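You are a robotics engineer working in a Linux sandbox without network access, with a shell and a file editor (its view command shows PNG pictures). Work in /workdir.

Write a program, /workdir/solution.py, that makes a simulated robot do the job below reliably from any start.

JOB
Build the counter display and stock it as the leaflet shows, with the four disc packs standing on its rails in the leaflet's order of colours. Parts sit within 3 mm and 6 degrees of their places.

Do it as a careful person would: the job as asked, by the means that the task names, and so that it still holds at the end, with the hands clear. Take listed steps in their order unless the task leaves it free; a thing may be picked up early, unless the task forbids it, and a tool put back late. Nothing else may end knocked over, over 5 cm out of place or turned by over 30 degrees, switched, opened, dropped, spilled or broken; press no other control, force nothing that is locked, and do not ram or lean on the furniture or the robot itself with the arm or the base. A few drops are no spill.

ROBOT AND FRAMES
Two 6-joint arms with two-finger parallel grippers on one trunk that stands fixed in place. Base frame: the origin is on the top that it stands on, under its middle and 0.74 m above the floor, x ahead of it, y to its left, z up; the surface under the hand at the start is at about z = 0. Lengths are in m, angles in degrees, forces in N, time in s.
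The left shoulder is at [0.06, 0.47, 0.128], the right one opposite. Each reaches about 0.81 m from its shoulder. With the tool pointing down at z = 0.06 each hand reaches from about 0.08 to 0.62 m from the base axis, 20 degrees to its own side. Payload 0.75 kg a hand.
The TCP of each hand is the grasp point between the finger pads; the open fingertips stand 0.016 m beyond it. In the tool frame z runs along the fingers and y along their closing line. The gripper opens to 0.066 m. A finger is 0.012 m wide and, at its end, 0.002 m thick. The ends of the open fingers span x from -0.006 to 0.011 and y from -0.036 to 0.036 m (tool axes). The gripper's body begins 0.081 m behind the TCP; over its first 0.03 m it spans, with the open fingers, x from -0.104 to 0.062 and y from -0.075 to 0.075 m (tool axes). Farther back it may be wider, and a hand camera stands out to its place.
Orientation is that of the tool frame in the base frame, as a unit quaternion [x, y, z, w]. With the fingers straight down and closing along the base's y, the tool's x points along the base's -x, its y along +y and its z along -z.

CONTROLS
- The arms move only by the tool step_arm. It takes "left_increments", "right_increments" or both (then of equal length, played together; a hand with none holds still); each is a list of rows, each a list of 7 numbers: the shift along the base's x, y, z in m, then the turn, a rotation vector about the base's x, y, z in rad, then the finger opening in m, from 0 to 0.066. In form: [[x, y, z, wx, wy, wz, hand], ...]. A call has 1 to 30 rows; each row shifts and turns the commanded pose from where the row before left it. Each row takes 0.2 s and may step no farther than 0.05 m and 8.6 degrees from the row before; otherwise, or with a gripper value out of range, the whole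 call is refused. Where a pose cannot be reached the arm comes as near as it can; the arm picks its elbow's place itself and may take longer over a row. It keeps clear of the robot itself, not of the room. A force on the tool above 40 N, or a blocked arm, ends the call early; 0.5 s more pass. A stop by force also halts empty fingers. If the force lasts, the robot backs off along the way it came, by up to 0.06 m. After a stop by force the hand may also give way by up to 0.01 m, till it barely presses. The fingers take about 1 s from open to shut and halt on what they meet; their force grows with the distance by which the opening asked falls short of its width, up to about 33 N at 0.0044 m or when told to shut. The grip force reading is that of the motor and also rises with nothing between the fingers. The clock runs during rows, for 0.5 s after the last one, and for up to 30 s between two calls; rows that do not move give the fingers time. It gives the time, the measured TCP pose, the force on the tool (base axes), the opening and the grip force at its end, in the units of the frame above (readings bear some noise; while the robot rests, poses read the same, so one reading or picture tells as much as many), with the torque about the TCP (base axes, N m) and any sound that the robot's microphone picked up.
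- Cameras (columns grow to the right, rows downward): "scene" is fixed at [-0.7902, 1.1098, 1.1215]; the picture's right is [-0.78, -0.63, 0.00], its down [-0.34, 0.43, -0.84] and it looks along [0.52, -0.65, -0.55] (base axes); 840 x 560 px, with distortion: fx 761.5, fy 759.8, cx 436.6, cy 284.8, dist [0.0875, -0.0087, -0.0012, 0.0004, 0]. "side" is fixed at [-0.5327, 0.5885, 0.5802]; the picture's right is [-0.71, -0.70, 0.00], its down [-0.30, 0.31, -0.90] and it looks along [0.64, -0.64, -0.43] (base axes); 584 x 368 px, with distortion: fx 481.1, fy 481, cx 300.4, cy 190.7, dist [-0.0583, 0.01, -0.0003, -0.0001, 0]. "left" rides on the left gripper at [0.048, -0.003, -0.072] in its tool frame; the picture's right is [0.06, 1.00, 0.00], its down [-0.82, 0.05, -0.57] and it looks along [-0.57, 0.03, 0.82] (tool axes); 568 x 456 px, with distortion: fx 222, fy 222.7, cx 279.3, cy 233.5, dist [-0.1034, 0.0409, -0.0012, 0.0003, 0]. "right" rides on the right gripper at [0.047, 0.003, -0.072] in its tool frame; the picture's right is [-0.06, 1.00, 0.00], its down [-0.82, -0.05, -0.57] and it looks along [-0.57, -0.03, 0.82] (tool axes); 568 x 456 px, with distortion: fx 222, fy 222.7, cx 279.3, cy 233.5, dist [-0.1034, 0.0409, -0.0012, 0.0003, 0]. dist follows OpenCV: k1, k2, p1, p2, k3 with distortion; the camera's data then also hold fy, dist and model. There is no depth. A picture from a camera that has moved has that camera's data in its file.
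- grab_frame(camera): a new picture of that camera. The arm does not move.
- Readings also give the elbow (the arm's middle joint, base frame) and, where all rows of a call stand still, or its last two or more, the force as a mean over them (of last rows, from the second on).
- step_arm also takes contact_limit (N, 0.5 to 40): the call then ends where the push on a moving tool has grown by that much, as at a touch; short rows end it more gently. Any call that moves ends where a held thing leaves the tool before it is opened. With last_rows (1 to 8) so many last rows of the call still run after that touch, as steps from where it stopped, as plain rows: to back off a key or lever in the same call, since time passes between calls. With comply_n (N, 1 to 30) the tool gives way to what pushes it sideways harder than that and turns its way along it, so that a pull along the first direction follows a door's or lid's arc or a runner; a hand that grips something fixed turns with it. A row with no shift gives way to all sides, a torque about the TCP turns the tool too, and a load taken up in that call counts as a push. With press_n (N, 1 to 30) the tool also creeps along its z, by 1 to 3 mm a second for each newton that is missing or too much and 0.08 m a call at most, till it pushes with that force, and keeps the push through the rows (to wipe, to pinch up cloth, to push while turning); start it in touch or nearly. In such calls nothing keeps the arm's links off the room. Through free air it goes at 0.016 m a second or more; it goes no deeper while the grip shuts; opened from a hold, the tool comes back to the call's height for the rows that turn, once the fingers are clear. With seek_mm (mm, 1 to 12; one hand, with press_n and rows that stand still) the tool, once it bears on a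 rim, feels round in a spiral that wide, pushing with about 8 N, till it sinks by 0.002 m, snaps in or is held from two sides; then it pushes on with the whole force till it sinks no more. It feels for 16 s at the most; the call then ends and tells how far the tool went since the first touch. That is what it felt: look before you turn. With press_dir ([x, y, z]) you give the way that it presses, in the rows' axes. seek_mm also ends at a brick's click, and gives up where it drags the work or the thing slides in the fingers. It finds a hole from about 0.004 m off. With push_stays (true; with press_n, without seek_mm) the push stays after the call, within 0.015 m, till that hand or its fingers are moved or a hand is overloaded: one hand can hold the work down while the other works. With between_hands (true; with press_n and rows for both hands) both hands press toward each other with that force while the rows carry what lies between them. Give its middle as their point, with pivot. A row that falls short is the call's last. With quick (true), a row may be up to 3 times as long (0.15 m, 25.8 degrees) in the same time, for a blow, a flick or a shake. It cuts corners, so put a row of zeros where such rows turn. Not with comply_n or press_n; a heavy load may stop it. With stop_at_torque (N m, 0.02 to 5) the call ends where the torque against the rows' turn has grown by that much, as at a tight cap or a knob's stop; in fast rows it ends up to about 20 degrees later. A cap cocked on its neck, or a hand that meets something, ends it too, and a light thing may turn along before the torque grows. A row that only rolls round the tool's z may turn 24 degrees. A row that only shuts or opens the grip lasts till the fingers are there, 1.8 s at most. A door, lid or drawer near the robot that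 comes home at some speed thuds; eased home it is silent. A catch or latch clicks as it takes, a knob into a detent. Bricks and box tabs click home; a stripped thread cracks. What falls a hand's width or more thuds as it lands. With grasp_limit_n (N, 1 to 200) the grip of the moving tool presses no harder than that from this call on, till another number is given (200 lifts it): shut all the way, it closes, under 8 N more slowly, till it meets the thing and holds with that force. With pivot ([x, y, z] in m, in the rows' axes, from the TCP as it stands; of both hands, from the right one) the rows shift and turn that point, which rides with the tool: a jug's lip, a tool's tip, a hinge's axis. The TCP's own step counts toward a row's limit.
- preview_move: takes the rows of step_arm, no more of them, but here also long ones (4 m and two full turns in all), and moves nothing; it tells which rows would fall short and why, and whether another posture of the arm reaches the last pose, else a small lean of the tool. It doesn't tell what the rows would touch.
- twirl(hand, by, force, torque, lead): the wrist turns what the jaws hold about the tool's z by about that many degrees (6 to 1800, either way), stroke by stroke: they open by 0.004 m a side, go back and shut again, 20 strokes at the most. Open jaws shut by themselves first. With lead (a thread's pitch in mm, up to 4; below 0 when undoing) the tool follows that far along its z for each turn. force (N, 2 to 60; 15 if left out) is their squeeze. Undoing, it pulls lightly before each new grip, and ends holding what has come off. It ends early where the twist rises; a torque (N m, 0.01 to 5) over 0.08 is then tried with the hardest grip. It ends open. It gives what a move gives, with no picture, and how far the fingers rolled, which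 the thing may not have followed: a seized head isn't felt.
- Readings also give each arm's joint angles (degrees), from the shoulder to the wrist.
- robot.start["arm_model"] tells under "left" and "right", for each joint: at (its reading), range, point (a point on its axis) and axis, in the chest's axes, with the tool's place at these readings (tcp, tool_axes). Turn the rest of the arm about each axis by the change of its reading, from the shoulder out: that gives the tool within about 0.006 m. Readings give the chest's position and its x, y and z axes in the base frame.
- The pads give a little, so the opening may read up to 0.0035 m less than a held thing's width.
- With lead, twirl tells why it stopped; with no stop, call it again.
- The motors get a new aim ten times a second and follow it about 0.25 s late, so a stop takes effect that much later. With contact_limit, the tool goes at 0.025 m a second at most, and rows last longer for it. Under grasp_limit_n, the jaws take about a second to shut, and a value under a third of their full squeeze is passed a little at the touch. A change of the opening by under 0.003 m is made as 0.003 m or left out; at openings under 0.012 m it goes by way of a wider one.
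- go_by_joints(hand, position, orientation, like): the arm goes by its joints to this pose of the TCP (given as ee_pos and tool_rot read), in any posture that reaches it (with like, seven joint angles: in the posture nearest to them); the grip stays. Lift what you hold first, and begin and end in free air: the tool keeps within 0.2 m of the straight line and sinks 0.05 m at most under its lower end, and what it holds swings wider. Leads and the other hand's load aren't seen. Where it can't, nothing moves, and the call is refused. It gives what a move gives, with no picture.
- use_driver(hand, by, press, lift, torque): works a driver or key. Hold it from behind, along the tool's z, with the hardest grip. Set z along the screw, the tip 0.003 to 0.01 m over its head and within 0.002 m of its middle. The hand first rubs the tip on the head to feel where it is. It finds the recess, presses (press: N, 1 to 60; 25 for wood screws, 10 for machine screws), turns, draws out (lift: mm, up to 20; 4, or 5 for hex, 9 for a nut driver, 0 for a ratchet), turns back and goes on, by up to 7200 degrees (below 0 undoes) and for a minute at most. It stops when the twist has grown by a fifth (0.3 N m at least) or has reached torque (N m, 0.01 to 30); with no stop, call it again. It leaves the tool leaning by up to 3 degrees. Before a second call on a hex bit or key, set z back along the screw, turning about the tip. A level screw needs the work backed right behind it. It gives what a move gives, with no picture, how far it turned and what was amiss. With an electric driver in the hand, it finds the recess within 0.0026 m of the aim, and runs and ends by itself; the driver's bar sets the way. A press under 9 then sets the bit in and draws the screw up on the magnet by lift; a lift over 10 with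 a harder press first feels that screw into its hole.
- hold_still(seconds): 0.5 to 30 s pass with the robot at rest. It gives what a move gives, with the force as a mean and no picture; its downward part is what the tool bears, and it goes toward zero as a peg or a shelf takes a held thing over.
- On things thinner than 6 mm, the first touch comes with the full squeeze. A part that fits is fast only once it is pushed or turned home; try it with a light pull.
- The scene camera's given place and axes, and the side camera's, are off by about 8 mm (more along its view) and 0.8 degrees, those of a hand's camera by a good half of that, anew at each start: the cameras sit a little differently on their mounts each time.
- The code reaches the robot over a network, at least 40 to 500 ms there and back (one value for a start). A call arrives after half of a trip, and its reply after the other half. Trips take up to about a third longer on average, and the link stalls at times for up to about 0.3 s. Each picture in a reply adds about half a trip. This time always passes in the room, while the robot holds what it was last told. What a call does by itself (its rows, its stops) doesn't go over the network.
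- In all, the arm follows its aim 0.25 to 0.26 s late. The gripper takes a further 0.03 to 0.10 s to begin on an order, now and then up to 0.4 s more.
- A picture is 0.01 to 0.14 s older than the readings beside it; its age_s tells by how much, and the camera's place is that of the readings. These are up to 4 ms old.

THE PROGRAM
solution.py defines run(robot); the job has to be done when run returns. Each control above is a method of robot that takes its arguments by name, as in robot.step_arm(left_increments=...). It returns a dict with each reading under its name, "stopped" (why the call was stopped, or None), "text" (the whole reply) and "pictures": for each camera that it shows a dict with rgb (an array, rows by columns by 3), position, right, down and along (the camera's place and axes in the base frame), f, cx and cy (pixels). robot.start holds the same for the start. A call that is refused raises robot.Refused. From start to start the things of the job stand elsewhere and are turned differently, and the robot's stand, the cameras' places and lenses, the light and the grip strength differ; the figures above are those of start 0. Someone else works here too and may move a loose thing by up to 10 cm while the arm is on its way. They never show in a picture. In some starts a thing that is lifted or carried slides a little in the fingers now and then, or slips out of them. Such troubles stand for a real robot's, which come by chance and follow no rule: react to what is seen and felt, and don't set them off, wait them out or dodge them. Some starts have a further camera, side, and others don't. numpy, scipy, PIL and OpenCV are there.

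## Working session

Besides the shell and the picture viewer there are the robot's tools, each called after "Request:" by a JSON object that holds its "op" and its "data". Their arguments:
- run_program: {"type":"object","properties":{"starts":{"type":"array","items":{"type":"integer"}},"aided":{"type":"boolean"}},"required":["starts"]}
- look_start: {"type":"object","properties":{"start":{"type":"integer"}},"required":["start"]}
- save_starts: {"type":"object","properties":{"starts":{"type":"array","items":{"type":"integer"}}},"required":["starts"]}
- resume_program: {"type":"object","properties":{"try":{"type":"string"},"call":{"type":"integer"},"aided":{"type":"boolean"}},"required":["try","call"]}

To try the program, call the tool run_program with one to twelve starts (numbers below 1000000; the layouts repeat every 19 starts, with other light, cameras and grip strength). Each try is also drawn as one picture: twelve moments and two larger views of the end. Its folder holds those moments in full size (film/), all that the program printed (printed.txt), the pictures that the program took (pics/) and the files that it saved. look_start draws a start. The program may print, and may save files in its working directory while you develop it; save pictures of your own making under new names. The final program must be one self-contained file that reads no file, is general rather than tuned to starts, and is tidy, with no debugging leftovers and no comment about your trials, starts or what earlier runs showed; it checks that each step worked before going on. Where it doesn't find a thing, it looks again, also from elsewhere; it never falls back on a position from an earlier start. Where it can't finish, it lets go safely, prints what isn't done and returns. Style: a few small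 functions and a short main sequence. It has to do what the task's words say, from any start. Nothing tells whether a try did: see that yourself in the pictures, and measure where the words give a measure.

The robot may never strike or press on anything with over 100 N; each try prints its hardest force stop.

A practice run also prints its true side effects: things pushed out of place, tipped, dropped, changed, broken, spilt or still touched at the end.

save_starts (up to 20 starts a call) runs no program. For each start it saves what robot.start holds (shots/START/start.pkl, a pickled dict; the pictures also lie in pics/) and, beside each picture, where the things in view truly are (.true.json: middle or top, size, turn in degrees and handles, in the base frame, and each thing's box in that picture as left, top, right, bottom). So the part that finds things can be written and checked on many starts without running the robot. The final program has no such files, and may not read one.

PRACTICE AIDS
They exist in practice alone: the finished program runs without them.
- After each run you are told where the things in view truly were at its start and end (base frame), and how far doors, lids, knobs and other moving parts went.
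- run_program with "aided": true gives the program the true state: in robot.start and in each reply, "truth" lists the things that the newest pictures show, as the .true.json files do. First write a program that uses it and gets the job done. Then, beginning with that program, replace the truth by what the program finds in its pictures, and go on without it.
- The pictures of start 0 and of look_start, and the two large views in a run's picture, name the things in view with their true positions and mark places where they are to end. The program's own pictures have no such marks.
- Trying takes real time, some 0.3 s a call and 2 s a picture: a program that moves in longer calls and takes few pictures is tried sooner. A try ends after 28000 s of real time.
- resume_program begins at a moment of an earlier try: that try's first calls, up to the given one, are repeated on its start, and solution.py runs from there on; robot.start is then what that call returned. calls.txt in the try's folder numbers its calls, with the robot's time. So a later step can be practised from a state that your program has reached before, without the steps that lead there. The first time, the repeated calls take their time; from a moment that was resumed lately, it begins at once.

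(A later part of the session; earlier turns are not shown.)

```bash
cd /workdir && cat src/a_geom.py src/b_parts.py src/c_vision.py
```

```text
"""Builds the counter display and stocks it with the four disc packs."""
import collections
import contextlib
import functools
import itertools
import math

import cv2
import numpy as np
from numpy.linalg import inv, norm
from scipy.optimize import least_squares
from scipy.spatial import ConvexHull
from scipy.spatial.transform import Rotation

MM = 0.001
DEG = math.pi / 180
RANDOM = np.random.default_rng(0)


class Trouble(Exception):
    """A step did not work."""


class Missing(Trouble):
    def __init__(self, thing):
        super().__init__(f"the {thing.name} is not where it was")
        self.thing = thing


# ---------------------------------------------------------------- poses

def pose(rotation=np.eye(3), place=(0, 0, 0)):
    T = np.eye(4)
    T[:3, :3], T[:3, 3] = rotation, place
    return T


def shift(x=0, y=0, z=0):
    """A shift in millimetres."""
    return pose(place=np.array([x, y, z]) * MM)


def turn(axis, degrees):
    i, j = {"x": (1, 2), "y": (2, 0), "z": (0, 1)}[axis]
    T = np.eye(4)
    T[i, i] = T[j, j] = math.cos(degrees * DEG)
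    T[j, i] = math.sin(degrees * DEG)
    T[i, j] = -T[j, i]
    return T


def carry(T, points):
    return points @ T[:3, :3].T + T[:3, 3]


def nudge(v):
    """The pose of a shift and a rotation vector."""
    return pose(Rotation.from_rotvec(v[3:]).as_matrix(), v[:3])


def offset(T):
    return np.r_[T[:3, 3], Rotation.from_matrix(T[:3, :3]).as_rotvec()]


def spread(*sizes):
    """Uncertainties along and about x, y and z, given in millimetres and degrees."""
    return np.array(sizes) * ([MM] * 3 + [DEG] * 3)


def unit(v):
    return v / np.maximum(norm(v, axis=-1, keepdims=True), 1e-12)


def heading(T):
    return math.atan2(T[1, 0], T[0, 0]) / DEG


# ---------------------------------------------------------------- shapes

class Prism:
    """An anticlockwise outline with clockwise holes (mm), drawn out along the third of `axes`."""

    def __init__(self, axes, low, high, *loops):
        self.axes = ["xyz".index(a) for a in axes]
        self.low, self.high = low * MM, high * MM
        self.loops = [np.array(loop, float) * MM for loop in loops]
        self.a = np.vstack(self.loops)
        self.b = np.vstack([np.roll(loop, -1, 0) for loop in self.loops])

    def edges(self):
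        """Each edge's ends, the normals of its two faces, and whether it only parts facets of a curve."""
        back = np.argsort(self.axes)
        for loop in self.loops:
            ahead = np.roll(loop, -1, 0)
            normals = np.c_[unit(ahead - loop)[:, ::-1] * [1, -1], np.zeros(len(loop))]
            for a, b, n, before in zip(loop, ahead, normals, np.roll(normals, 1, 0)):
                for z, up in ((self.low, -1.0), (self.high, 1.0)):
                    yield np.array([[*a, z], [*b, z], n, [0, 0, up]])[:, back], False
                yield np.array([[*a, self.low], [*a, self.high], n, before])[:, back], n @ before > 0.85

    def inside(self, flat):
        x, y = flat[:, :1], flat[:, 1:2]
        (ax, ay), (bx, by) = self.a.T, self.b.T
        crossed = ((ay > y) != (by > y)) & (x < ax + (y - ay) * (bx - ax) / (by - ay + 1e-15))
        return crossed.sum(1) % 2 == 1

    def hides(self, points, eye):
        """Whether the line of sight to each point passes through the prism."""
        p, d = points[:, self.axes], (eye - points)[:, self.axes] + 1e-12
        box = np.array([[*self.a.min(0), self.low], [*self.a.max(0), self.high]])
        t = (box[:, None] - p) / d
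        t0, t1 = np.maximum(t.min(0).max(1), 0), np.minimum(t.max(0).min(1), 1)
        hidden = t0 < t1
        start = (p + t0[:, None] * d)[hidden, :2] + 1e-7 * unit(d[hidden, :2])
        run = ((t1 - t0)[:, None] * d)[hidden, None, :2]
        side, to = self.b - self.a, self.a - start[:, None]
        cross = lambda u, v: u[..., 0] * v[..., 1] - u[..., 1] * v[..., 0]
        det = cross(run, side) + 1e-18
        along, across = cross(to, side) / det, cross(to, run) / det
        cut = ((along > 0) & (along < 1) & (across >= 0) & (across <= 1)).any(1)
        hidden[hidden] = cut | self.inside(start)
        return hidden

    def distance(self, points):
        p = points[:, self.axes]
        side, to = self.b - self.a, p[:, None, :2] - self.a
        t = np.clip((to * side).sum(2) / (side * side).sum(1), 0, 1)
        flat = norm(to - t[..., None] * side, axis=2).min(1) * np.where(self.inside(p), -1, 1)
        deep = np.maximum(self.low - p[:, 2], p[:, 2] - self.high)
        return np.hypot(np.maximum(flat, 0), np.maximum(deep, 0)) + np.minimum(np.maximum(flat, deep), 0)


class Shape:
    """Prisms of one colour, with points spaced along their edges."""

    def __init__(self, colour, *prisms, step=2.0):
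        self.colour, self.prisms = colour, prisms
        rows = []
        for prism in prisms:
            for (a, b, n1, n2), curved in prism.edges():
                count = max(1, round(norm(b - a) / (step * MM)))
                rows += [[*(a + (b - a) * (i + 0.5) / count), *unit(b - a), *n1, *n2, curved] for i in range(count)]
        rows = np.array(rows)
        rows = rows[self.distance(rows[:, :3] + 0.2 * MM * (rows[:, 6:9] + rows[:, 9:12])) > 0]
        self.points, self.along, self.n1, self.n2 = np.split(rows[:, :12], 4, 1)
        self.curved = rows[:, 12] > 0
        corners = np.array([edge[0] for prism in prisms for edge, _ in prism.edges()])
        self.low, self.high = corners.min(0), corners.max(0)

    def distance(self, points):
        return np.min([prism.distance(points) for prism in self.prisms], 0)

    def hides(self, points, eye):
        return np.any([prism.hides(points, eye) for prism in self.prisms], 0)


def box(x0, x1, y0, y1):
    return [(x0, y0), (x1, y0), (x1, y1), (x0, y1)]


def arc(x, y, radius, start=0, end=360, step=15):
    return [(x + radius * math.cos(a * DEG), y + radius * math.sin(a * DEG)) for a in np.arange(start, end, step)]


def notch(middle, width, top, bottom):
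    """A notch with a flared mouth in an upper edge that runs from right to left."""
    right = [(width / 2 + 1.5, top), (width / 2, top - 3), (width / 2, bottom)]
    return [(middle + x, y) for x, y in right] + [(middle - x, y) for x, y in right[::-1]]


def hole(x, y, width, length):
    return box(x - width / 2, x + width / 2, y - length / 2, y + length / 2)[::-1]


def slab(axes, low, high, x0, x1, y0, y1, *holes):
    return Prism(axes, low, high, box(x0, x1, y0, y1), *holes)


def mirrored(half):
    """A symmetrical outline from its right half, given from the bottom up."""
    return half + [(-x, y) for x, y in half[::-1]]


# Parts have x along the display's length, y toward its back and z up. The base and the rack have
# their origin on their top, and the sides and the tag have theirs where the tab begins.
BASE = Shape("walnut", Prism(
    "xyz", -22, 0,
    arc(112, 62, 8, 0, 91, 22.5) + arc(-112, 62, 8, 90, 181, 22.5)
    + arc(-112, -67, 8, 180, 271, 22.5) + arc(112, -67, 8, 270, 361, 22.5),
    hole(-97, 0, 9.6, 60.6), hole(97, 0, 9.6, 60.6), hole(0, -61.7, 16.6, 4.6)), step=3)
SIDE = Shape("beech", Prism(
    "yzx", -4.5, 4.5,
    [(-55, 0), (-30, 0), (-30, -12), (-28, -15), (28, -15), (30, -12), (30, 0), (65, 0), (65, 108), (61, 112)]
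    + notch(50, 4.6, 112, 92) + [(39, 112), (35, 108), (35, 39), (28, 32)]
    + notch(14, 10.6, 32, 15) + notch(-34, 10.6, 32, 15) + [(-49, 32), (-55, 26)]))
RAIL = Shape("beech", Prism("yzx", -110, 110, arc(0, 0, 5, step=20)),
             *[Prism("yzx", 41.5 * i - 6.5, 41.5 * i + 6.5, arc(0, 0, 9, step=20)) for i in range(-2, 3)])
DISC = Shape(None, Prism("yzx", -10, 10, arc(0, 0, 35, step=7.5)))
SIGN = Shape("maroon", Prism("xzy", -2, 2, mirrored(
    [(97 - x, 14 - z) for x, z in notch(0, 9.8, 14, 0)] + [(112.5, 0), (115, 2.5), (115, 57.5), (112.5, 60)])))
TAG = Shape("beech", Prism("xzy", -2, 2, mirrored([(6.5, -15), (8, -12), (8, 0), (22, 0), (22, 24), (20, 26)])), step=1)
RACK = Shape("beech", slab("xyz", -20, 0, -75, 75, -45, 45, hole(-55, 0, 10, 61), hole(0, 0, 10, 61),
                           hole(52, 0, 17, 5)), step=3)
SIGN_REST = Shape("beech", slab("xyz", 0, 16, -60, 60, -25, 25), step=3)
RAIL_REST = Shape("walnut", slab("xyz", 0, 5, -96, 96, -7, 7), *[
    Prism("yzx", x - 4, x + 4, mirrored([(45, 0), (45, 22), (32, 22), (32, 14), (20, 14), (20, 22)]))
    for x in (-100, 100)], step=3)
PACK_REST = Shape("beech", Prism("yzx", -105, 105, mirrored([(34, 0), (34, 13), (23, 13), (23, 4)])), step=4)
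LEAFLET = Shape("white", slab("xzy", 0, 2, -210, 210, 0, 297), step=6)
STRIPES = 151.5 + 15.6 * (np.arange(4) - 1.5)
PLAN = Shape("walnut", slab("xzy", -0.4, -0.3, 106.5, 196.5, 37.5, 92, *[hole(x, 62, 7.5, 26) for x in STRIPES]))
TENT = Shape("white", Prism("yzx", -210, 210, [(3, 0), (195, 0), (147, 259)]), step=50)
MAST = Shape(None, Prism("xyz", 0, 110, arc(0, 0, 53, step=30)),
             Prism("xzy", -30, 30, [(-30, 110), (30, 110), (-20, 480), (80, 560), (80, 750), (-110, 750)]), step=50)
STAND = Shape(None, Prism("xyz", 0, 18, arc(0, 0, 110, 22.5, 380, 45)), Prism("xyz", 18, 165, arc(0, 0, 72, step=30)),
              slab("xyz", 0, 50, -190, 0, -60, 60), step=50)
WALL = Shape(None, slab("xyz", 0, 800, 720, 800, -900, 900), step=500)
LIMB = Shape(None, slab("xyz", -20, 320, -30, 30, -30, 30), step=100)
UPPER_LIMB = Shape(None, slab("xyz", 0, 330, -75, 25, -45, 45), step=100)
PALM = Shape(None, slab("xyz", -102, -74, -34, 16, -76, 76), slab("xyz", -96, -69, 28, 62, -12, 12),
             slab("xyz", -138, -88, -110, -45, -26, 26), slab("xyz", -215, -102, -40, 28, -30, 30), step=14)
FINGER = Shape(None, *[Prism("yzx", x0, x1, outline) for x0, x1, outline in (
    (-2, 11, [(0, 17), (0.5, 5), (6.5, 5), (2, 17)]), (-9, 14, [(0.5, 5), (2, -12), (14, -12), (6.5, 5)]),
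    (-20, 20, [(2, -12), (5, -34), (25, -34), (14, -12)]),
    (-30, 26, [(5, -34), (7, -74), (28, -74), (28, -44), (25, -34)]))], step=8)

# ---------------------------------------------------------------- pictures

class Thing:
    def __init__(self, name, shape, place, colour=None, carrier=None):
        self.name, self.shape, self.pose = name, shape, place
        self.colour, self.carrier = colour or shape.colour, carrier

    @property
    def middle(self):
        return carry(self.pose, (self.shape.low + self.shape.high) / 2)


@functools.lru_cache
def finger_hulls(millimetres):
    """The planes that bound convex pieces of the two fingers at an opening, in the tool frame."""
    pieces = ([(11.5, -1, 17), (0.5, -1, 16), (11.5, 4, 17), (0.5, 4, 16), (23, 5, -40), (23, 24, -40),
               (-28, 6, -48), (-28, 24, -48)],
              [(x, y, z) for x, z in ((22, -39), (28, -46), (28, -56), (20, -64), (-28, -46), (-24, -64))
               for y in (5.5, 36)],
              [(x, y, z) for x in (-22, 21) for y in (5.5, 36) for z in (-60, -81)])
    return [ConvexHull((np.array(piece) + [0, millimetres / 2, 0]) * [MM, side * MM, MM]).equations
            for piece in pieces for side in (-1, 1)]


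class View:
    """What a hand's camera can see at given joint readings."""

    def __init__(self, arm, joints, opening):
        self.arm, self.joints, self.fingers = arm, joints, finger_hulls(round(opening / MM))
        self.focal, self.centre, self.size, self.lens = arm.optics
        self.place()

    def place(self):
        self.tool = self.arm.model.tool(self.joints)
        self.camera = self.tool @ self.arm.model.mount

    def project(self, points):
        p = carry(inv(self.camera), points)
        x, y = np.moveaxis(p[..., :2] / np.maximum(p[..., 2:], 1e-3), -1, 0).clip(-3, 3)
        k1, k2, p1, p2, _ = self.lens
        r = x * x + y * y
        gain = 1 + k1 * r + k2 * r * r
        bent = np.stack([x * gain + 2 * p1 * x * y + p2 * (r + 2 * x * x),
                         y * gain + 2 * p2 * x * y + p1 * (r + 2 * y * y)], -1)
        return bent * self.focal + self.centre

    def shows(self, points, things=()):
        """Whether points are in the picture, and hidden neither by the fingers nor by these things."""
        eye, pixels = self.camera[:3, 3], self.project(points)
        seen = ((pixels > 3) & (pixels < self.size - 4)).all(1) & ((points - eye) @ self.camera[:3, 2] > 0.01)
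        for planes in self.fingers:
            rate = (points - eye) @ self.tool[:3, :3] @ planes[:, :3].T
            t = -(planes[:, :3] @ self.arm.model.mount[:3, 3] + planes[:, 3]) / (rate + 1e-15)
            seen &= np.where(rate < 0, t, 0).max(1).clip(0) > np.where(rate >= 0, t, 1).min(1).clip(None, 1)
        for thing in things:
            back = inv(thing.pose)
            if thing.shape is PALM and norm(thing.pose[:3, 3] - self.tool[:3, 3]) < 0.002:
                continue
            start, ends = carry(back, eye), carry(back, points[seen])
            if len(ends) and (np.minimum(start, ends.min(0)) < thing.shape.high).all() \
                    and (np.maximum(start, ends.max(0)) > thing.shape.low).all():
                seen[seen] = ~thing.shape.hides(ends, start)
        return seen

    def silhouette(self, thing):
        points = carry(thing.pose, thing.shape.points)
        points, covered = points[carry(inv(self.camera), points)[:, 2] > 0.01], np.zeros(self.size[::-1], np.uint8)
        if len(points):
            cv2.fillConvexPoly(covered, cv2.convexHull(self.project(points).round().astype(np.int32)), 1)
        return cv2.dilate(covered, np.ones((5, 5))) > 0

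    def outline(self, things, others=()):
        """The edge points of these things that the picture shows, and their edges' directions."""
        rows = []
        for thing in things:
            shape = thing.shape
            sight = unit(carry(inv(thing.pose), self.camera[:3, 3]) - shape.points)
            f1, f2 = (sight * shape.n1).sum(1), (sight * shape.n2).sum(1)
            keep = ((f1 * f2 < 0) | (np.minimum(f1, f2) > 0.12) & ~shape.curved)
            keep &= np.abs((sight * shape.along).sum(1)) < 0.95
            lifted = shape.points + 0.3 * MM * unit(shape.n1 + shape.n2)
            keep[keep] = self.shows(carry(thing.pose, lifted[keep]), [*things, *others])
            rows.append(np.c_[carry(thing.pose, shape.points[keep]), shape.along[keep] @ thing.pose[:3, :3].T])
        return np.split(np.vstack(rows), 2, 1)


class Picture(View):
    def __init__(self, arm, joints, opening, rgb):
        super().__init__(arm, joints, opening)
        self.rgb = rgb.astype(np.float32)

    def sample(self, pixels):
        return cv2.remap(self.rgb, pixels.astype(np.float32), None, cv2.INTER_CUBIC, borderMode=cv2.BORDER_REPLICATE)

    def edges(self, pixels, normals, reach, count=6):
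        """Offsets and strengths of the likeliest edges along each normal."""
        steps = np.arange(-reach - 2, reach + 2.01, 0.5)
        line = pixels[:, None] + steps[:, None] * normals[:, None]
        aside = normals[:, None, ::-1] * [1, -1]
        profile = np.mean([self.sample(line + k * aside) for k in (-1.6, -0.8, 0, 0.8, 1.6)], 0)
        change = profile[:, 3:] - profile[:, :-3]
        grey = change.mean(2, keepdims=True)
        slope = norm(grey + 2 * (change - grey), axis=2)
        left, middle, right = slope[:, :-2], slope[:, 1:-1], slope[:, 2:]
        where = steps[2:-3] + 0.25 + 0.25 * (left - right) / np.minimum(left - 2 * middle + right, -1e-6)
        sharp = np.maximum(middle - cv2.blur(slope, (13, 1))[:, 1:-1] * 0.8, 0) * (middle >= np.maximum(left, right))
        strength = sharp ** 2 / (sharp ** 2 + 30)
        best = np.argsort(-strength, 1)[:, :count]
        return np.take_along_axis(where, best, 1), np.take_along_axis(strength, best, 1)


def doubt(frame, sizes):
    """The covariance of a small motion about the base's origin, from uncertainties in some frame."""
    R, p = frame[:3, :3], frame[:3, 3]
    lever = np.block([[R, np.cross(p, R.T).T], [np.zeros((3, 3)), R]]) * sizes
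    return lever @ lever.T


def edge_terms(picture, things, others, most):
    """Edge points in a picture: their pixels, their normals, and how a small motion moves them along these."""
    points, along = picture.outline(things, others)
    pick = RANDOM.permutation(len(points))[:most]
    points, along = points[pick], along[pick]
    pixels = picture.project(points)
    rates = np.stack([picture.project(points + 1e-5 * e) - pixels for e in np.eye(3)], 2) / 1e-5
    normals = unit(np.einsum("nij,nj->ni", rates, along))[:, ::-1] * [1, -1]
    pull = np.einsum("ni,nij->nj", normals, rates)
    return pixels, normals, np.c_[pull, np.cross(points, pull)]


def align(pictures, things, covariance, others=(), tries=60):
    """The rigid motion that lays these things' edges on those in the pictures, their match, and its covariance."""
    values, vectors = np.linalg.eigh(covariance)
    root = vectors * np.sqrt(values.clip(1e-14))
    state, motion, match, sure = np.zeros(6), np.eye(4), 0.0, covariance
    for scatter, starts, most in ((1.0, tries, 300), (0.3, tries // 2, 450), (0.0, 1, 1500), (0.0, 1, 1500)):
        moved = [Thing(t.name, t.shape, motion @ t.pose) for t in things]
        terms = [(p, *edge_terms(p, moved, others, most // len(pictures))) for p in pictures]
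        J = np.vstack([term[3] for term in terms]) @ root
        if len(J) < 12:
            return motion, 0.0, covariance
        reach = min(3 + 2.5 * scatter * np.percentile(norm(J, axis=1), 90), 60)
        where, strength = np.hstack([p.edges(pixels, normals, reach) for p, pixels, normals, _ in terms if len(pixels)])
        steps = scatter * RANDOM.normal(size=(starts, 6)) * np.linspace(0, 1.5, starts)[:, None] ** 0.5
        share = min(1.0, 60 * len(pictures) / len(J))
        for width in np.geomspace(max(reach / 8, 1.0), 1.0 if scatter else 0.6, 8):
            miss = where - (steps @ J.T)[..., None]
            near = strength * np.exp(-0.5 * (miss / width) ** 2)
            near *= share / (near.sum(2, keepdims=True) + 0.2) / width ** 2
            normal = (J.T * near.sum(2)[:, None]) @ J + np.eye(6)
            steps += np.linalg.solve(normal, ((near * miss).sum(2) @ J - steps - state)[..., None])[..., 0]
        miss = where - (steps @ J.T)[..., None]
        matches = (strength * np.exp(-0.5 * (miss / (1.2 if scatter else 0.8)) ** 2)).max(2).mean(1)
        best = np.argmax(matches - 0.003 * ((steps + state) ** 2).sum(1))
        state, match, sure = state + steps[best], matches[best], root @ inv(normal[best]) @ root.T
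        step, middle = root @ steps[best], moved[0].middle
        motion = pose(place=middle + step[:3] + np.cross(step[3:], middle)) @ nudge(np.r_[0, 0, 0, step[3:]]) \
            @ pose(place=-middle) @ motion
    return motion, match, sure
```

```bash
cd /workdir && cat src/d_kin.py src/e_arm.py src/f_calib.py
```

```text
# ---------------------------------------------------------------- arms

UPPER_ARM, FOREARM, HAND = 305.94, 300.0, 200.0
JOINT_LIMITS = np.array([(-170, 170), (-88, 78), (16, 160), (-170, 170), (8, 122), (-170, 170)])
ERROR_SIZES = np.r_[spread(5, 5, 8, 0.5, 0.5, 0.5), spread(5, 5, 0.3, 0.3, 0.3, 0.3), 2, 1, 1, 3, 2, 1]


def forward(joints):
    """The tool's pose in the shoulder's frame."""
    return (turn("z", joints[0]) @ turn("y", joints[1]) @ shift(z=UPPER_ARM) @ turn("y", joints[2]) @ shift(z=FOREARM)
            @ turn("z", joints[3]) @ turn("y", joints[4]) @ turn("z", joints[5]) @ shift(z=HAND))


def backward(T):
    """The joint angles for a pose in the shoulder's frame; the elbow is straight where it is too far."""
    x, y, z = T[:3, 3] / MM - HAND * T[:3, 2]
    bend = math.acos(min(1, max(-1, (x * x + y * y + z * z - UPPER_ARM ** 2 - FOREARM ** 2) / (2 * UPPER_ARM * FOREARM))))
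    lean = math.atan2(math.hypot(x, y), z) - math.atan2(FOREARM * math.sin(bend), UPPER_ARM + FOREARM * math.cos(bend))
    waist = math.atan2(y, x)
    M = (turn("z", waist / DEG) @ turn("y", (lean + bend) / DEG)).T @ T
    return np.degrees([waist, lean, bend, math.atan2(M[1, 2], M[0, 2]), math.acos(min(1, max(-1, M[2, 2]))),
                       math.atan2(M[2, 1], -M[2, 0])])


def margin(joints):
    return np.minimum(joints - JOINT_LIMITS[:, 0], JOINT_LIMITS[:, 1] - joints).min()


def sag(joints):
    """By how much the aims of the joints must lead them to bear the arm's weight."""
    upper, fore = math.sin(joints[1] * DEG), math.sin((joints[1] + joints[2]) * DEG)
    outward = (turn("z", -joints[0]) @ forward(joints))[0, 2]
    return np.array([0, -0.7 * upper - 0.5 * fore - 0.25 * outward, -0.45 * fore - 0.15 * outward, 0,
                     -0.15 - 0.4 * outward, 0])


def camera_pose(data):
    return pose(Rotation.from_matrix(np.c_[data["right"], data["down"], data["along"]]).as_matrix(), data["position"])


class Model:
    """Where an arm's tool and camera truly are at given joint readings."""

    def __init__(self, shoulder, mount, errors=np.zeros(18)):
        self.mount = mount @ nudge(errors[:6])
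        self.stand = shoulder @ nudge(errors[6:12])
        self.zeros = errors[12:]

    def tool(self, joints):
        return self.stand @ forward(joints + self.zeros)

    def joints(self, tool):
        return backward(inv(self.stand) @ tool) - self.zeros



PLAY = np.array([0.35, 0.65, 0.4, 0.2, 0.2, 0.5])
STIFFNESS = np.array([43, 265, 227, 10.4, 45, 10.4]) * DEG
DOWN = turn("y", 180)
WIDE = 0.066


def grid(x, y, z, step):
    """Points on the surface of a box (mm)."""
    axes = [np.linspace(a, b, math.ceil((b - a) / step) + 1) for a, b in (x, y, z)]
    points = np.array(list(itertools.product(*axes)))
    return points[((points == points.min(0)) | (points == points.max(0))).any(1)] * MM


FINGER_POINTS = np.vstack([grid((x0, x1), (y0, y1), (z, z), 7 if z > -20 else 12) for z, x0, x1, y0, y1 in (
    (17, 0, 10, 0, 2), (10, -3, 11, 0.5, 5), (2, -6, 12, 1, 8), (-8, -10, 14, 2, 12), (-20, -16, 17, 3, 18),
    (-34, -22, 21, 5, 25), (-48, -30, 26, 6, 28), (-62, -30, 22, 7, 28))])
PALM_POINTS = np.vstack([grid((-34, 16), (-76, 76), (-102, -74), 13), grid((28, 62), (-12, 12), (-96, -69), 12),
                         grid((-110, -45), (-26, 26), (-138, -88), 17), grid((-40, 28), (-30, 30), (-215, -120), 24)])
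LIMB_POINTS = grid((-30, 30), (-30, 30), (0, 320), 60)


def hand_points(opening):
    finger = FINGER_POINTS + [0, opening / 2, 0]
    return np.vstack([finger, finger * [1, -1, 1], PALM_POINTS])


def hand_things(tool, opening):
    finger = tool @ shift(y=opening / 2 / MM)
    return [Thing("hand", PALM, tool), Thing("hand", FINGER, finger),
            Thing("hand", FINGER, finger @ shift(y=-opening / MM) @ np.diag([1, -1, 1, 1]))]


def distance(points, things, most=0.03):
    """The least distance from the points to these things, up to `most`."""
    for thing in things:
        local = carry(inv(thing.pose), points)
        near = local[np.maximum(thing.shape.low - local, local - thing.shape.high).max(1) < max(most, 0.002)]
        if len(near):
            most = min(most, thing.shape.distance(near).min())
    return most


class Arm:
    def __init__(self, robot, name, y, both):
        self.robot, self.name, self.shoulder, self.both = robot, name, shift(60, y, 128), both
        self.home = np.array([-math.copysign(15, y), -22, 105, 0, 97, 0])
        self.load = self.grip = self.chosen = self.tone = None
        self.read(robot.start)
        self.aim, self.asked = self.joints, WIDE
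        self.trim, self.side, self.force = np.zeros(6), np.zeros(6), np.zeros(3)
        data = robot.start["pictures"][name]
        self.optics = (np.array([data["f"], data["fy"]]), np.array([data["cx"], data["cy"]]),
                       np.array(data["rgb"].shape[1::-1]), data["dist"])
        self.mount = inv(self.shoulder @ forward(self.joints)) @ camera_pose(data)
        self.model = Model(self.shoulder, self.mount)

    def read(self, reply):
        reading = pose(Rotation.from_quat(reply[self.name + "_tool_rot"]).as_matrix(), reply[self.name + "_ee_pos"])
        self.joints = backward(inv(self.shoulder) @ reading)
        self.opening, self.posture = reply[self.name + "_opening"], reply[self.name + "_joint angles"]
        if self.load:
            self.load.pose = self.tool @ inv(self.grip)

    @property
    def tool(self):
        return self.model.tool(self.joints)

    def holds(self, width):
        """Whether the shut fingers stand as far apart as a thing of this width would keep them."""
        return max(0.4 * width, 0.95 * width - 0.004) < self.opening < 1.05 * width + 0.002

    def look(self):
        reply = self.robot.grab_frame(camera=self.name)
        return Picture(self, self.joints, self.opening, reply["pictures"][self.name]["rgb"])

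    def limbs(self, joints):
        upper = self.model.stand @ turn("z", joints[0]) @ turn("y", joints[1])
        return [Thing("arm", UPPER_LIMB, upper), Thing("arm", LIMB, upper @ shift(z=UPPER_ARM) @ turn("y", joints[2]))]

    def body(self, joints, opening):
        return self.limbs(joints) + hand_things(self.model.tool(joints), opening)

    def clearance(self, joints, opening, things, load=np.zeros((0, 3))):
        """How far the hand, the forearm and a load's points stay from the table, the arm itself and these things."""
        upper, fore = self.limbs(joints)
        hand = carry(self.model.tool(joints), np.vstack([hand_points(opening), load]))
        points = np.vstack([hand, carry(fore.pose, LIMB_POINTS)])
        return distance(points, things, min(points[:, 2].min() + 0.006, distance(hand, [upper], 0.07) - 0.04))

    def drive(self, aims, speed=1.0, rest=2):
        """Runs the joints' aims through these values, in rows that are short enough."""
        rows, last = [], forward(self.aim)
        for aim in aims:
            count = np.abs((aim - self.aim) / [3.5, 3, 4, 7, 7, 7]).max()
            for joints in np.linspace(self.aim, aim, 5):
                rate = offset(inv(forward(joints)) @ forward(joints + (aim - self.aim) / 100)) * 100
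                count = max(count, norm(rate[:3]) / 0.04, norm(rate[3:]) / (7.5 * DEG))
            for joints in np.linspace(self.aim, aim, int(count / speed) + 2)[1:]:
                T = forward(joints)
                rows.append([*(T[:3, 3] - last[:3, 3]), *offset(T @ inv(last))[3:], self.asked])
                last = T
            self.aim = aim
        rows += [[0] * 6 + [self.asked]] * rest
        for i in range(0, len(rows), 30):
            reply = self.robot.step_arm(**{self.name + "_increments": np.array(rows[i:i + 30]).tolist()})
            for arm in self.both:
                arm.read(reply)
            if reply["stopped"] or "out of reach" in reply["text"]:
                self.aim, self.side, self.force = self.joints, np.zeros(6), np.zeros(3)
                raise Trouble(f"the {self.name} arm was stopped: {reply['stopped'] or 'out of reach'}")
        if self.load and not self.holds(self.chosen.width):
            raise Trouble(f"the {self.load.name} slipped out of the fingers")

    def follow(self, path, speed=1.0, rest=2, force=np.zeros(3)):
        """Leads the joints along a path, allowing for their sag and play, and builds up a force on the way."""
        aims, last = [], self.joints
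        for joints, push in zip(path, np.linspace(self.force, force, len(path) + 1)[1:]):
            levers = np.array([self.model.tool(joints + 0.01 * e) - self.model.tool(joints) for e in np.eye(6)])
            torques = levers[:, :3, 3] @ push / (0.01 * DEG)
            self.side = np.clip(self.side + (joints - last) / 0.15, -1, 1)
            aims.append(joints + sag(joints) + self.trim + PLAY * self.side + torques / STIFFNESS)
            last = joints
        self.force = force
        self.drive(aims, speed, rest)

    def anchor(self):
        """Sets the robot's commanded pose to the joints' aims, from which all rows are counted."""
        T = self.shoulder @ forward(self.aim)
        self.read(self.robot.go_by_joints(hand=self.name, position=T[:3, 3].tolist(), like=self.posture,
                                          orientation=Rotation.from_matrix(T[:3, :3]).as_quat().tolist()))

    def grasp(self, opening):
        self.asked = opening
        self.drive([], rest=4)

    def slide(self, *goals, speed=1.0, force=np.zeros(3)):
        """Moves the tool along straight lines."""
        self.follow([q for a, b in zip((self.tool, *goals), goals) for q in self.line(a, b)], speed, 2, force)

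    def settle(self, tool, within=0.0012):
        """Brings the tool to a pose in free air, trimming the joints' aims by what they miss."""
        self.slide(tool)
        for _ in range(5):
            error = offset(inv(tool) @ self.tool)
            if norm(error * [1, 1, 1, 0.08, 0.08, 0.08]) < within:
                return
            self.trim = np.clip(self.trim + 0.5 * (self.model.joints(tool) - self.joints), -1.5, 1.5)
            self.slide(tool)

    def line(self, start, goal):
        """Joint angles along the straight line between two poses of the tool."""
        step = np.r_[goal[:3, 3] - start[:3, 3], offset(goal @ inv(start))[3:]]
        count = int(max(norm(step[:3]) / 0.004, norm(step[3:]) / (2.5 * DEG))) + 1
        return [self.model.joints(pose(place=start[:3, 3]) @ nudge(step * s) @ pose(start[:3, :3]))
                for s in np.arange(1, count + 1) / count]

    def arches(self, start, goal):
        """Paths in joint space: plain arches from low to high, then ever more crooked ones."""
        def raised(joints, height, tuck):
            T = self.model.tool(joints)
            T[:2, 3] -= tuck * unit(T[:2, 3] - self.shoulder[:2, 3])
            T[2, 3] = max(T[2, 3], height)
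            return self.model.joints(T)

        for crook, tuck, height in itertools.product(range(16), (0, 0.06, 0.14), (0.15, 0.2, 0.25, 0.3)):
            vias = [raised(start, height, 0), raised(start, height, tuck), raised(goal, height, tuck), raised(goal, height, 0)]
            vias += np.repeat(RANDOM.normal(size=(2, 6)), 2, 0) * crook * [1, 1, 1, 2, 2, 2]
            path = [start, *np.clip(vias, *(JOINT_LIMITS + [3, -3]).T), goal]
            yield [b for a, b in zip(path, path[1:]) if np.abs(b - a).max() > 0.01] or [goal]

    def route(self, start, goal, gap):
        """The first path along which the gap to other things stays wide, or else the one where it stays widest."""
        best, best_path, ends = -0.6, None, (gap(start), gap(goal))
        for path in self.arches(start, goal):
            steps = np.vstack([np.linspace(a, b, int(np.abs((b - a) / [2, 2, 3, 6, 6, 8]).max()) + 2)[1:]
                               for a, b in zip([start] + path, path)])
            places = np.array([self.model.tool(joints)[:3, 3] for joints in (start, *steps)])
            wanted = np.minimum(*[end + 0.15 * norm(places[1:] - places[i], axis=1)
                                  for i, end in zip((0, -1), ends)]).clip(None, 0.025)
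            spare = 0
            for i in RANDOM.permutation(len(steps)):
                spare = min(spare, (gap(steps[i]) - wanted[i]) / (abs(wanted[i]) + 0.005))
                if spare < best:
                    break
            if spare > best:
                best, best_path = spare, path
            if best > -0.12:
                break
        if not best_path:
            raise Trouble(f"no clear way for the {self.name} arm")
        return best_path


# ---------------------------------------------------------------- calibration

def fit_arms(arms, base, sightings):
    """Fits the arms' errors and the base's place to sightings of the base."""
    first = base.pose

    def apply(values):
        for arm, errors in zip(arms, values[3:].reshape(-1, 18)):
            arm.model = Model(arm.shoulder, arm.mount, errors * ERROR_SIZES)
        base.pose = first @ shift(*values[:2]) @ turn("z", values[2])

    def misses(values):
        apply(values)
        return np.concatenate([values[3:]] + [
            weight @ offset(camera @ inv(p.arm.model.tool(p.joints) @ p.arm.model.mount) @ base.pose @ inv(seen))
            for p, camera, seen, weight in sightings])

    values = np.zeros(3 + 18 * len(arms))
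    for loss in ("soft_l1", "cauchy"):
        values = least_squares(misses, values, loss=loss, f_scale=2.0, max_nfev=30).x
    return np.abs(misses(values)[18 * len(arms):]).reshape(-1, 6).max(1)


def sight(picture, base, slack):
    """Where a picture shows the base, how well it matches there, and the weight that this deserves."""
    covariance = doubt(picture.camera, slack * spread(8, 8, 8, 3, 3, 3)) + doubt(base.pose, slack * spread(12, 12, 1, 0, 0, 5))
    motion, match, sure = align([picture], [base], covariance, tries=int(20 + 180 * slack))
    weight = np.linalg.cholesky(inv(sure + doubt(picture.camera, spread(0.2, 0.2, 0.2, 0.08, 0.08, 0.08)))).T
    return match, (picture, picture.camera, motion @ base.pose, weight)


def calibrate(arms, base, pictures):
    """Returns whether the pictures agree on the base once the arms' errors are allowed for."""
    for slack in (1.0, 0.3, 0.1):
        if slack == 0.3:
            ways = [Thing(base.name, base.shape, base.pose @ T) for T in (np.eye(4), shift(y=-5) @ turn("z", 180))]
            base.pose = max(ways, key=lambda way: sum(sight(p, way, slack)[0] for p in pictures)).pose
        found = [sight(p, base, slack) for p in pictures]
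        sightings = [sighting for match, sighting in found if match > 0.5]
        misses = fit_arms(arms, base, sightings)
        for picture in pictures:
            picture.place()
    print('   calibration', np.round([m for m, _ in found], 2), misses.round(1))
    return all(sum(s[0].arm is arm and miss < 4 for s, miss in zip(sightings, misses)) >= 5 for arm in arms)
```

```bash
cd /workdir && cat src/g_find.py src/h_plan.py
```

```text
# ---------------------------------------------------------------- finding things

VOXEL = 0.006
CORNER, CELLS = np.array([-0.02, -0.64, 0.003]), np.array([110, 194, 22])
CENTRES = CORNER + VOXEL * np.indices(CELLS).reshape(3, -1).T
HUES = {"walnut": (-52, -28, 0.14, 0.8), "beech": (-67, -46, 0.2, 0.8), "maroon": (-25, 20, 0.25, 0.9),
        "pink": (-26, 3, 0.2, 0.46), "yellow": (-92, -69, 0.25, 0.9), "green": (-150, -105, 0.18, 0.6)}
COLOURS = [*HUES, "white"]
PACK_COLOURS = ("pink", "yellow", "green", "white")
FAIR, GOOD = 0.45, 0.62
SLIGHT, FLAT, LOOSE = spread(1, 1, 1, 0.3, 0.3, 0.3), spread(3, 3, 0, 0, 0, 2), spread(3, 3, 2, 4, 4, 4)


def table_tone(pictures):
    """The logarithm of the bare table's colour in one camera."""
    spots = RANDOM.uniform((0.08, -0.4, 0), (0.45, 0.4, 0), (800, 3))
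    tones = np.log(np.vstack([p.sample(p.project(spots)[None])[0][p.shows(spots)] for p in pictures]).clip(0) + 5)
    tones = tones[tones[:, 0] - tones[:, 2] < 0.12]
    return np.median(tones - tones[:, 1:2], 0) + np.median(tones[:, 1])


def colour_masks(rgb, tone):
    """For each pixel: whether it has each of the colours, and last whether it is light enough to tell."""
    red, light, blue = np.moveaxis(np.log(rgb.clip(0) + 5) - tone, -1, 0)
    hue, strength = np.degrees(np.arctan2(blue - light, red - light)), np.hypot(blue - light, red - light)
    masks = [(hue > a) & (hue < b) & (strength > c) & (strength < d) for a, b, c, d in HUES.values()]
    masks.append((strength < 0.13) & (light > -0.55) & (light + 10 * (light - blue) > 0.42))
    telling = (light > -0.55) | (strength > 0.2)
    return np.stack([*masks, telling], -1) & telling[..., None]


def vote(pictures, known=()):
    """For each voxel, how well the pictures agree on each colour there; what known things explain counts little."""
    total = np.zeros((2, len(CENTRES), len(COLOURS)), np.float32)
    for picture in pictures:
        masks = colour_masks(cv2.GaussianBlur(picture.rgb, (0, 0), 1.0), picture.arm.tone)
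        weights = np.repeat(masks[..., -1:], len(COLOURS), 2).astype(np.float32)
        for thing in known:
            colours = slice(None) if thing.shape is LEAFLET else COLOURS.index(thing.colour)
            covered = picture.silhouette(thing)
            weights[covered, colours] = np.minimum(weights[covered, colours], 1 / len(pictures))
        local = carry(inv(picture.camera), CENTRES)
        ahead = np.flatnonzero((local[:, 2] > 0.04) & (norm(local, axis=1) < 0.6))
        pixels = picture.project(CENTRES[ahead]).round().astype(int)
        within = ((pixels >= 0) & (pixels < picture.size)).all(1)
        total[:, ahead[within]] += np.stack([masks[..., :-1] * weights, weights])[:, pixels[within, 1], pixels[within, 0]]
    return (total[0] / (total[1] + 1)) ** 2


def probes(things):
    """Points in and around a group in its first member's frame, with the colour and the weight of each."""
    rows = []
    for thing in things:
        shape, place = thing.shape, inv(things[0].pose) @ thing.pose
        inner = RANDOM.uniform(shape.low, shape.high, (2000, 3))
        outer = RANDOM.uniform(shape.low - 0.02, shape.high + 0.02, (2000, 3))
        gaps = np.min([t.shape.distance(carry(inv(t.pose) @ thing.pose, outer))
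                       for t in things if t.colour == thing.colour], 0)
        for points, weight in ((inner[shape.distance(inner) < 0], 1.0), (outer[(gaps > 0.01) & (gaps < 0.02)], -0.7)):
            points = points[:200 // len(things)]
            labelled = (shape is TAG) & (points[:, 2] > 0)
            rows += [[*p, COLOURS.index("white" if label else thing.colour), weight / len(points) / len(things)]
                     for p, label in zip(carry(place, points), labelled)]
    rows = np.array(rows)
    return rows[:, :3], rows[:, 3].astype(int), rows[:, 4]


def propose(votes, things, rests, slack, count=6):
    """The few poses of a group's first member at which the votes fit the group best."""
    points, colours, weights = probes(things)

    def score(poses):
        cells = ((points @ poses[:, :3, :3].transpose(0, 2, 1) + poses[:, None, :3, 3] - CORNER) / VOXEL).round()
        above = (cells[..., 2] >= 0) | (weights < 0)
        return (votes[np.ravel_multi_index(np.moveaxis(cells.astype(int), -1, 0), CELLS, mode="clip"), colours] * above) @ weights

    def jostle(poses, sizes):
        steps, poses = RANDOM.normal(size=(len(poses), 6)) * sizes, poses.copy()
        poses[:, :3, :3] = Rotation.from_rotvec(steps[:, 3:]).as_matrix() @ poses[:, :3, :3]
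        poses[:, :3, 3] += steps[:, :3]
        return poses

    seeds = RANDOM.choice(np.flatnonzero(weights > 0), 12000 + 40 * len(rests))
    poses = jostle(np.array(rests)[RANDOM.integers(len(rests), size=len(seeds))], spread(0, 0, 0, 0, 0, 360))
    poses[:, :2, 3] = 0
    spots = np.einsum("nij,nj->ni", poses[:, :3, :3], points[seeds]) + poses[:, :3, 3]
    layers = (spots[:, 2] // VOXEL).astype(int).clip(0, CELLS[2] - 1)
    for colour, layer in set(zip(colours[seeds], layers)):
        chance, these = votes[layer::CELLS[2], colour].astype(float) ** 2 + 1e-12, (colours[seeds] == colour) & (layers == layer)
        poses[these, :2, 3] = RANDOM.choice(CENTRES[layer::CELLS[2], :2], these.sum(), p=chance / chance.sum()) - spots[these, :2]
    poses = poses[np.argsort(-np.hstack([score(part) for part in np.array_split(poses, 20)]))[:len(poses) // 100]]
    for scale in np.geomspace(4, 0.5, 14):
        tried = np.stack([poses] + [jostle(poses, scale * slack) for _ in range(9)], 1)
        scores = score(tried.reshape(-1, 4, 4)).reshape(len(poses), -1)
        poses = tried[np.arange(len(poses)), scores.argmax(1)]
    chosen = []
    for place, merit in sorted(zip(poses, scores.max(1)), key=lambda pair: -pair[1]):
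        gaps = [things[0].shape.distance(carry(inv(other) @ place, things[0].shape.points[::5])).max() for other, _ in chosen]
        if len(chosen) < count and min(gaps, default=1) > 0.012:
            chosen.append((place, merit))
    return chosen


def best_pictures(pictures, things, others, count):
    """The pictures that show most of these things from nearest."""
    points = np.vstack([carry(t.pose, t.shape.points[::len(t.shape.points) // 40]) for t in things])
    return sorted(pictures, key=lambda p: -p.shows(points + [0, 0, 0.001], others).mean()
                  / norm(p.camera[:3, 3] - things[0].middle))[:count]


def move(things, motion):
    for thing in things:
        thing.pose = motion @ thing.pose


def refine(pictures, things, sizes, others):
    """Moves things together to where the pictures show them nearby, and returns how well they match there."""
    motion, match, _ = align(pictures, things, doubt(pose(place=things[0].middle), sizes), others)
    if match > FAIR:
        move(things, motion)
    return match


def find(pictures, votes, things, rests, slack, others):
    """Moves a group to where the pictures show it best, and returns how well its edges match there."""
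    best = 0.0, 0.0, things[0].pose
    for _ in range(3):
        for place, merit in [(best[2], 0.3)] + propose(votes, things, rests, slack):
            move(things, place @ inv(things[0].pose))
            match = refine(best_pictures(pictures, things, others, 5), things, slack + SLIGHT, others)
            if distance(carry(things[0].pose, things[0].shape.points), others) > -0.004:
                best = max(best, (match + merit, match, things[0].pose), key=lambda entry: entry[0])
        if best[1] > GOOD:
            break
    move(things, best[2] @ inv(things[0].pose))
    print("   found", things[0].name, things[0].colour, round(best[1], 2), round(best[0] - best[1], 2), things[0].middle.round(3))
    return best[1]


def erase(votes, things):
    """Takes away the votes that these things account for."""
    for thing in things:
        local = carry(inv(thing.pose), CENTRES)
        near = np.flatnonzero(np.maximum(thing.shape.low - local, local - thing.shape.high).max(1) < 0.008)
        votes[near[thing.shape.distance(local[near]) < 0.008]] = 0


def read_order(pictures, plan, others):
    """The packs' colours from left to right in the leaflet's view from above."""
    tally = np.zeros((4, len(COLOURS) + 1))
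    for picture in best_pictures(pictures, [plan], others, 4):
        for counts, x in zip(tally, STRIPES):
            points = carry(plan.pose, np.array([(x + dx, -1, z) for dx in (-1.5, 1.5) for z in range(54, 71, 2)]) * MM)
            colours = picture.sample(picture.project(points)[None])[0][picture.shows(points, others)]
            counts += colour_masks(colours, picture.arm.tone).sum(0)
    tally[:, COLOURS.index("white")] = 0
    scores = {order: sum(counts[COLOURS.index(c)] / max(counts[-1], 1) for counts, c in zip(tally, order))
              for order in itertools.permutations(PACK_COLOURS)}
    order = max(scores, key=scores.get)
    print("   order", order, scores[order])
    if scores[order] < 1.5:
        raise Trouble("the leaflet's order of colours could not be read")
    return order


# ---------------------------------------------------------------- choosing grips

class Grip:
    """The tool's pose in a part's frame and the width that it holds; a final one can set the part in."""

    def __init__(self, tool, width, cost, play, spare, final=False, flat=False):
        self.tool, self.width, self.cost, self.final, self.flat = tool, width * MM, cost, final, flat
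        self.loose, self.snug = (width + play) * MM, (width + min(play, spare)) * MM


def grips(shape, width, closing, spots, tilts, liked=0, final=True, play=14, spare=8, bite=7):
    """Grips across a part, the fingertips `bite` beyond one of the spots and the hand leaning about their closing line."""
    found, across = [], {"x": turn("z", 90), "y": np.eye(4), "z": turn("x", 90)}[closing]
    for (rank, spot), tilt, flip in itertools.product(enumerate(spots), tilts, (0, 180)):
        tool = shift(*spot) @ across @ turn("y", tilt) @ DOWN @ turn("z", flip) @ shift(-5, 0, bite - 17)
        if shape.distance(carry(tool, PALM_POINTS)).min() > 0.01:
            found.append(Grip(tool, width, 0.1 * (rank > 0) + abs(tilt - liked) / 300, play, spare, final))
    return found


def edge_grips(shape, normal, closing, *spans):
    """Grips across the edges of a part that lies flat; each span is a width and its middle in the part's plane."""
    found, axes = [], np.eye(3)
    n, y = "xyz".index(normal), axes["xyz".index(closing)]
    for (width, *middle), face, flip, tilt in itertools.product(spans, (1, -1), (1, -1), (0, -20, 20, -40, 40)):
        tool = pose(np.c_[np.cross(flip * y, face * axes[n]), flip * y, face * axes[n]], np.insert(middle, n, 0) * MM)
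        tool = tool @ shift(z=shape.high[n] / MM) @ turn("y", tilt) @ shift(-6, 0, -17)
        found.append(Grip(tool, width, 0.2 + abs(tilt) / 100, min(10, WIDE / MM - width), 6, flat=True))
    return found


def spins(step):
    return [turn("z", flip) @ turn("x", roll) for flip in (0, 180) for roll in range(0, 360, step)]


GRIPS = {
    BASE: grips(BASE, 18.2, "x", [(-110.9, 0, -2), (110.9, 0, -2)], range(-30, 31, 15), play=4.5),
    SIDE: grips(SIDE, 9, "x", [(0, -10, 16)], range(-70, 31, 10), -20)
    + grips(SIDE, 9, "x", [(0, 50, 78), (0, 50, 50), (0, -10, 20)], range(-90, 91, 15), final=False),
    RAIL: grips(RAIL, 18, "y", [(0, 0, -1)], range(-45, 46, 15))
    + grips(RAIL, 18, "y", [(-41.5, 0, -1), (41.5, 0, -1)], range(-60, 61, 15), final=False),
    DISC: grips(DISC, 20, "x", [(0, 0, 19)], [0], play=12),
    SIGN: grips(SIGN, 4, "y", [(0, 0, 42), (-30, 0, 42), (30, 0, 42)], range(-60, 61, 15))
    + grips(SIGN, 4, "y", [(-65, 0, 42), (65, 0, 42)], range(-60, 61, 15), final=False),
    TAG: grips(TAG, 4, "y", [(0, 0, 18)], range(-20, 21, 10), play=10, spare=4)
    + grips(TAG, 4, "y", [(0, 0, -6)], (-135, -120, 120, 135, 180), final=False)
    + grips(TAG, 4, "y", [(-17, 0, 10)], (-90, -120), final=False) + grips(TAG, 4, "y", [(17, 0, 10)], (90, 120), final=False)}
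GRIPS[SIDE] += edge_grips(SIDE, "x", "y", (30, 50, 55), (30, 50, 80)) + edge_grips(SIDE, "x", "z", (47, -10, 8.5))
GRIPS[DISC] += edge_grips(DISC, "x", "y", (60, 0, 21))
GRIPS[SIGN] += edge_grips(SIGN, "y", "z", (60, -15, 30), (60, 15, 30), (60, -50, 30), (60, 50, 30))
GRIPS[TAG] += edge_grips(TAG, "y", "x", (44, 0, 12), (16, 0, -7)) + edge_grips(TAG, "y", "z", (41, 0, 5.5), (26, -15, 13), (26, 15, 13))
LIKENESSES = {BASE: [np.eye(4)], SIDE: [np.eye(4)], RAIL: spins(15), DISC: spins(10), SIGN: spins(360), TAG: [np.eye(4)]}
HOVER = {BASE: 0, SIDE: 28, RAIL: 30, DISC: 28, SIGN: 44, TAG: 28}
BACK = shift(z=-50)
HALF_IN = shift(z=-4) @ turn("x", 9) @ shift(z=15)
Hold = collections.namedtuple("Hold", "arm grip score place")


def ease(arm, stations, things):
    """How comfortably the arm takes these poses and openings: 1 at best, 0 where it cannot."""
    joints = np.array([arm.model.joints(tool) for tool, _ in stations])
    reach = min(1.0, min(margin(q) for q in joints) / 15, (joints[:, 2].min() - 10) / 35)
    lean = 1 + stations[0][0][2, 2]
    if reach <= 0 or lean > 1.2 or np.ptp(joints, axis=0).max() > 60:
        return 0.0
    room = 1.0
    for q, (_, opening) in zip(joints, stations):
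        room = min(room, (arm.clearance(q, opening, things) - 0.0015) / 0.008) if room > 0 else 0.0
    return reach * math.sqrt(max(room, 0)) * (1 - 0.25 * lean)


def entry(shape):
    """The pose, from its place, at which a part is let go."""
    return HALF_IN if shape is TAG else np.eye(4)


def best_hold(arm, grip, part, place, things, setting):
    """An arm's grip on a part at a place, in the most comfortable of the part's like poses there."""
    best, opening = Hold(arm, grip, 0.0, place), grip.snug if setting else grip.loose
    for likeness in LIKENESSES[part.shape]:
        tool = (place @ entry(part.shape) if setting else place) @ likeness @ grip.tool
        if (1 - grip.cost) * (0.75 - 0.25 * tool[2, 2]) > best.score:
            score = (1 - grip.cost) * ease(arm, [(tool, opening), (tool @ shift(z=-25), opening), (tool @ BACK, opening),
                                                 (shift(z=HOVER[part.shape]) @ tool, grip.width)], things)
            if score > best.score:
                best = Hold(arm, grip, score, place @ likeness)
    return best


def holds(arms, part, place, things, setting):
    """All holds that can set a part in at a place, or that can pick it up from there or have done so."""
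    holding = [Hold(arm, arm.chosen, 1.0, place) for arm in arms if arm.load is part and not setting]
    found = holding or [best_hold(arm, grip, part, place, things, setting)
                        for arm in arms for grip in GRIPS[part.shape] if grip.final or not setting]
    return [hold for hold in found if hold.score > 0]


def meeting(part, giver, taker, likeness, things):
    """A score and a pose in the air at which the part can pass from one hold to the other."""
    first, second = giver.grip.tool, likeness @ taker.grip.tool
    apart = min(distance(carry(b, hand_points(taker.grip.loose)), hand_things(a, giver.grip.loose))
                for a, b in ((first, second), (first @ BACK, second), (first, second @ BACK)))
    upright = pose(Rotation.align_vectors([[0, 0, -1], [0, giver.arm.shoulder[1, 3], 0]],
                                          [unit(first[:3, 2] + second[:3, 2]), second[:3, 2] - first[:3, 2]],
                                          [np.inf, 1])[0].as_matrix())
    best = 0.0, None
    for _ in range(30 * int(apart > 0.005)):
        place = shift(*RANDOM.uniform((200, -130, 120), (380, 130, 260))) \
            @ nudge(spread(0, 0, 0, 20, 20, 35) * RANDOM.normal(size=6)) @ upright
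        score = min(1.0, (apart - 0.005) / 0.01) * (1 - place[2, 3])
        for hold, tool, other, far in ((giver, first, taker, second), (taker, second, giver, first)):
            if score > best[0]:
                score *= ease(hold.arm, [(place @ tool, WIDE), (place @ tool @ BACK, WIDE)],
                              things + other.arm.limbs(other.arm.model.joints(place @ far)))
        if score > best[0] and min(carry(place, part.shape.points)[:, 2].min(),
                                   distance(carry(place, part.shape.points[::6]), things)) > 0.025:
            best = score, place
    return best


def plan(picks, sets, part, things):
    """A score, the hold that picks a part up, the one that sets it in, and where they meet if they are of two arms."""
    best = max(((a.score * b.score, a, b, None) for a in picks for b in sets if a.arm is b.arm and a.grip is b.grip),
               key=lambda entry: entry[0], default=(0.0, None, None, None))
    passes = [(a, b, likeness) for a in picks for b in sets if a.arm is not b.arm for likeness in LIKENESSES[part.shape]
              if -0.85 < a.grip.tool[:3, 2] @ (likeness @ b.grip.tool)[:3, 2] < 0.85]
    passes.sort(key=lambda entry: -entry[0].score * entry[1].score * RANDOM.uniform(0.6, 1))
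    for a, b, likeness in passes[:400]:
        if 0.25 * a.score * b.score > best[0]:
            score, place = meeting(part, a, b, likeness, things)
            best = max(best, (0.4 * a.score * b.score * score, a, b, (place, likeness)), key=lambda entry: entry[0])
    return best


def relay(arms, picks, sets, part, things):
    """A plan that only passes the part to a hold from which the other arm can take it back in a better one."""
    for grip in sorted(GRIPS[part.shape], key=lambda grip: grip.cost + RANDOM.uniform(0, 0.3)):
        for arm in arms:
            between = [Hold(arm, grip, 1.0, None)]
            way = plan([hold for hold in picks if hold.arm is not arm], between, part, things)
            if way[0] > 0.02 and plan(between, sets, part, things)[0] > 0.02:
                return way
    raise Trouble(f"no way to grip the {part.name} and set it in")


def workability(arms, base, jobs, things, least=0.0):
    """How well the worst of the jobs can be done with the base at a pose; gives up below `least`."""
    worst = 1.0
    for part, place, picks, built in jobs:
        others = things + [Thing(base.name, base.shape, base.pose)] + [Thing("part", shape, base.pose @ at) for shape, at in built]
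        sets = holds(arms, part, base.pose @ place, others, True)
        worst = min(worst, max((a.score * b.score * (a.grip is b.grip if a.arm is b.arm else 0.3 * (part.shape is not TAG))
                                for a in picks for b in sets), default=0.0))
        if worst <= least:
            break
    return worst


def drags(base, hold, things, count=400):
    """Paths, grown at random, along which a hold can drag the base clear of everything."""
    rim = base.shape.points[base.shape.points[:, 2] < -0.001][::2]
    rim = np.vstack([rim + [0, 0, z] for z in (0.002, 0.02)])
    start, paths = base.pose, [np.zeros((1, 3))]
    at = lambda v: shift(*v[:2]) @ start @ turn("z", v[2] / 2)
    room = distance(carry(start, rim), things)
    for _ in range(count * 4):
        towards = RANDOM.uniform(-200, 200, 3)
        path = min(paths, key=lambda path: norm(path[-1] - towards))
        step = path[-1] + 18 * unit(towards - path[-1])
        if distance(carry(at(step), rim), things) > min(0.014, room + 0.002 * (len(path) - 1)) and len(paths) < count \
                and ease(hold.arm, [(at(step) @ hold.grip.tool @ T, hold.grip.loose) for T in (np.eye(4), BACK)], things) > 0.3:
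            paths.append(np.vstack([path, step]))
    return [[at(step) for step in path[1:]] for path in paths[1:]]
```

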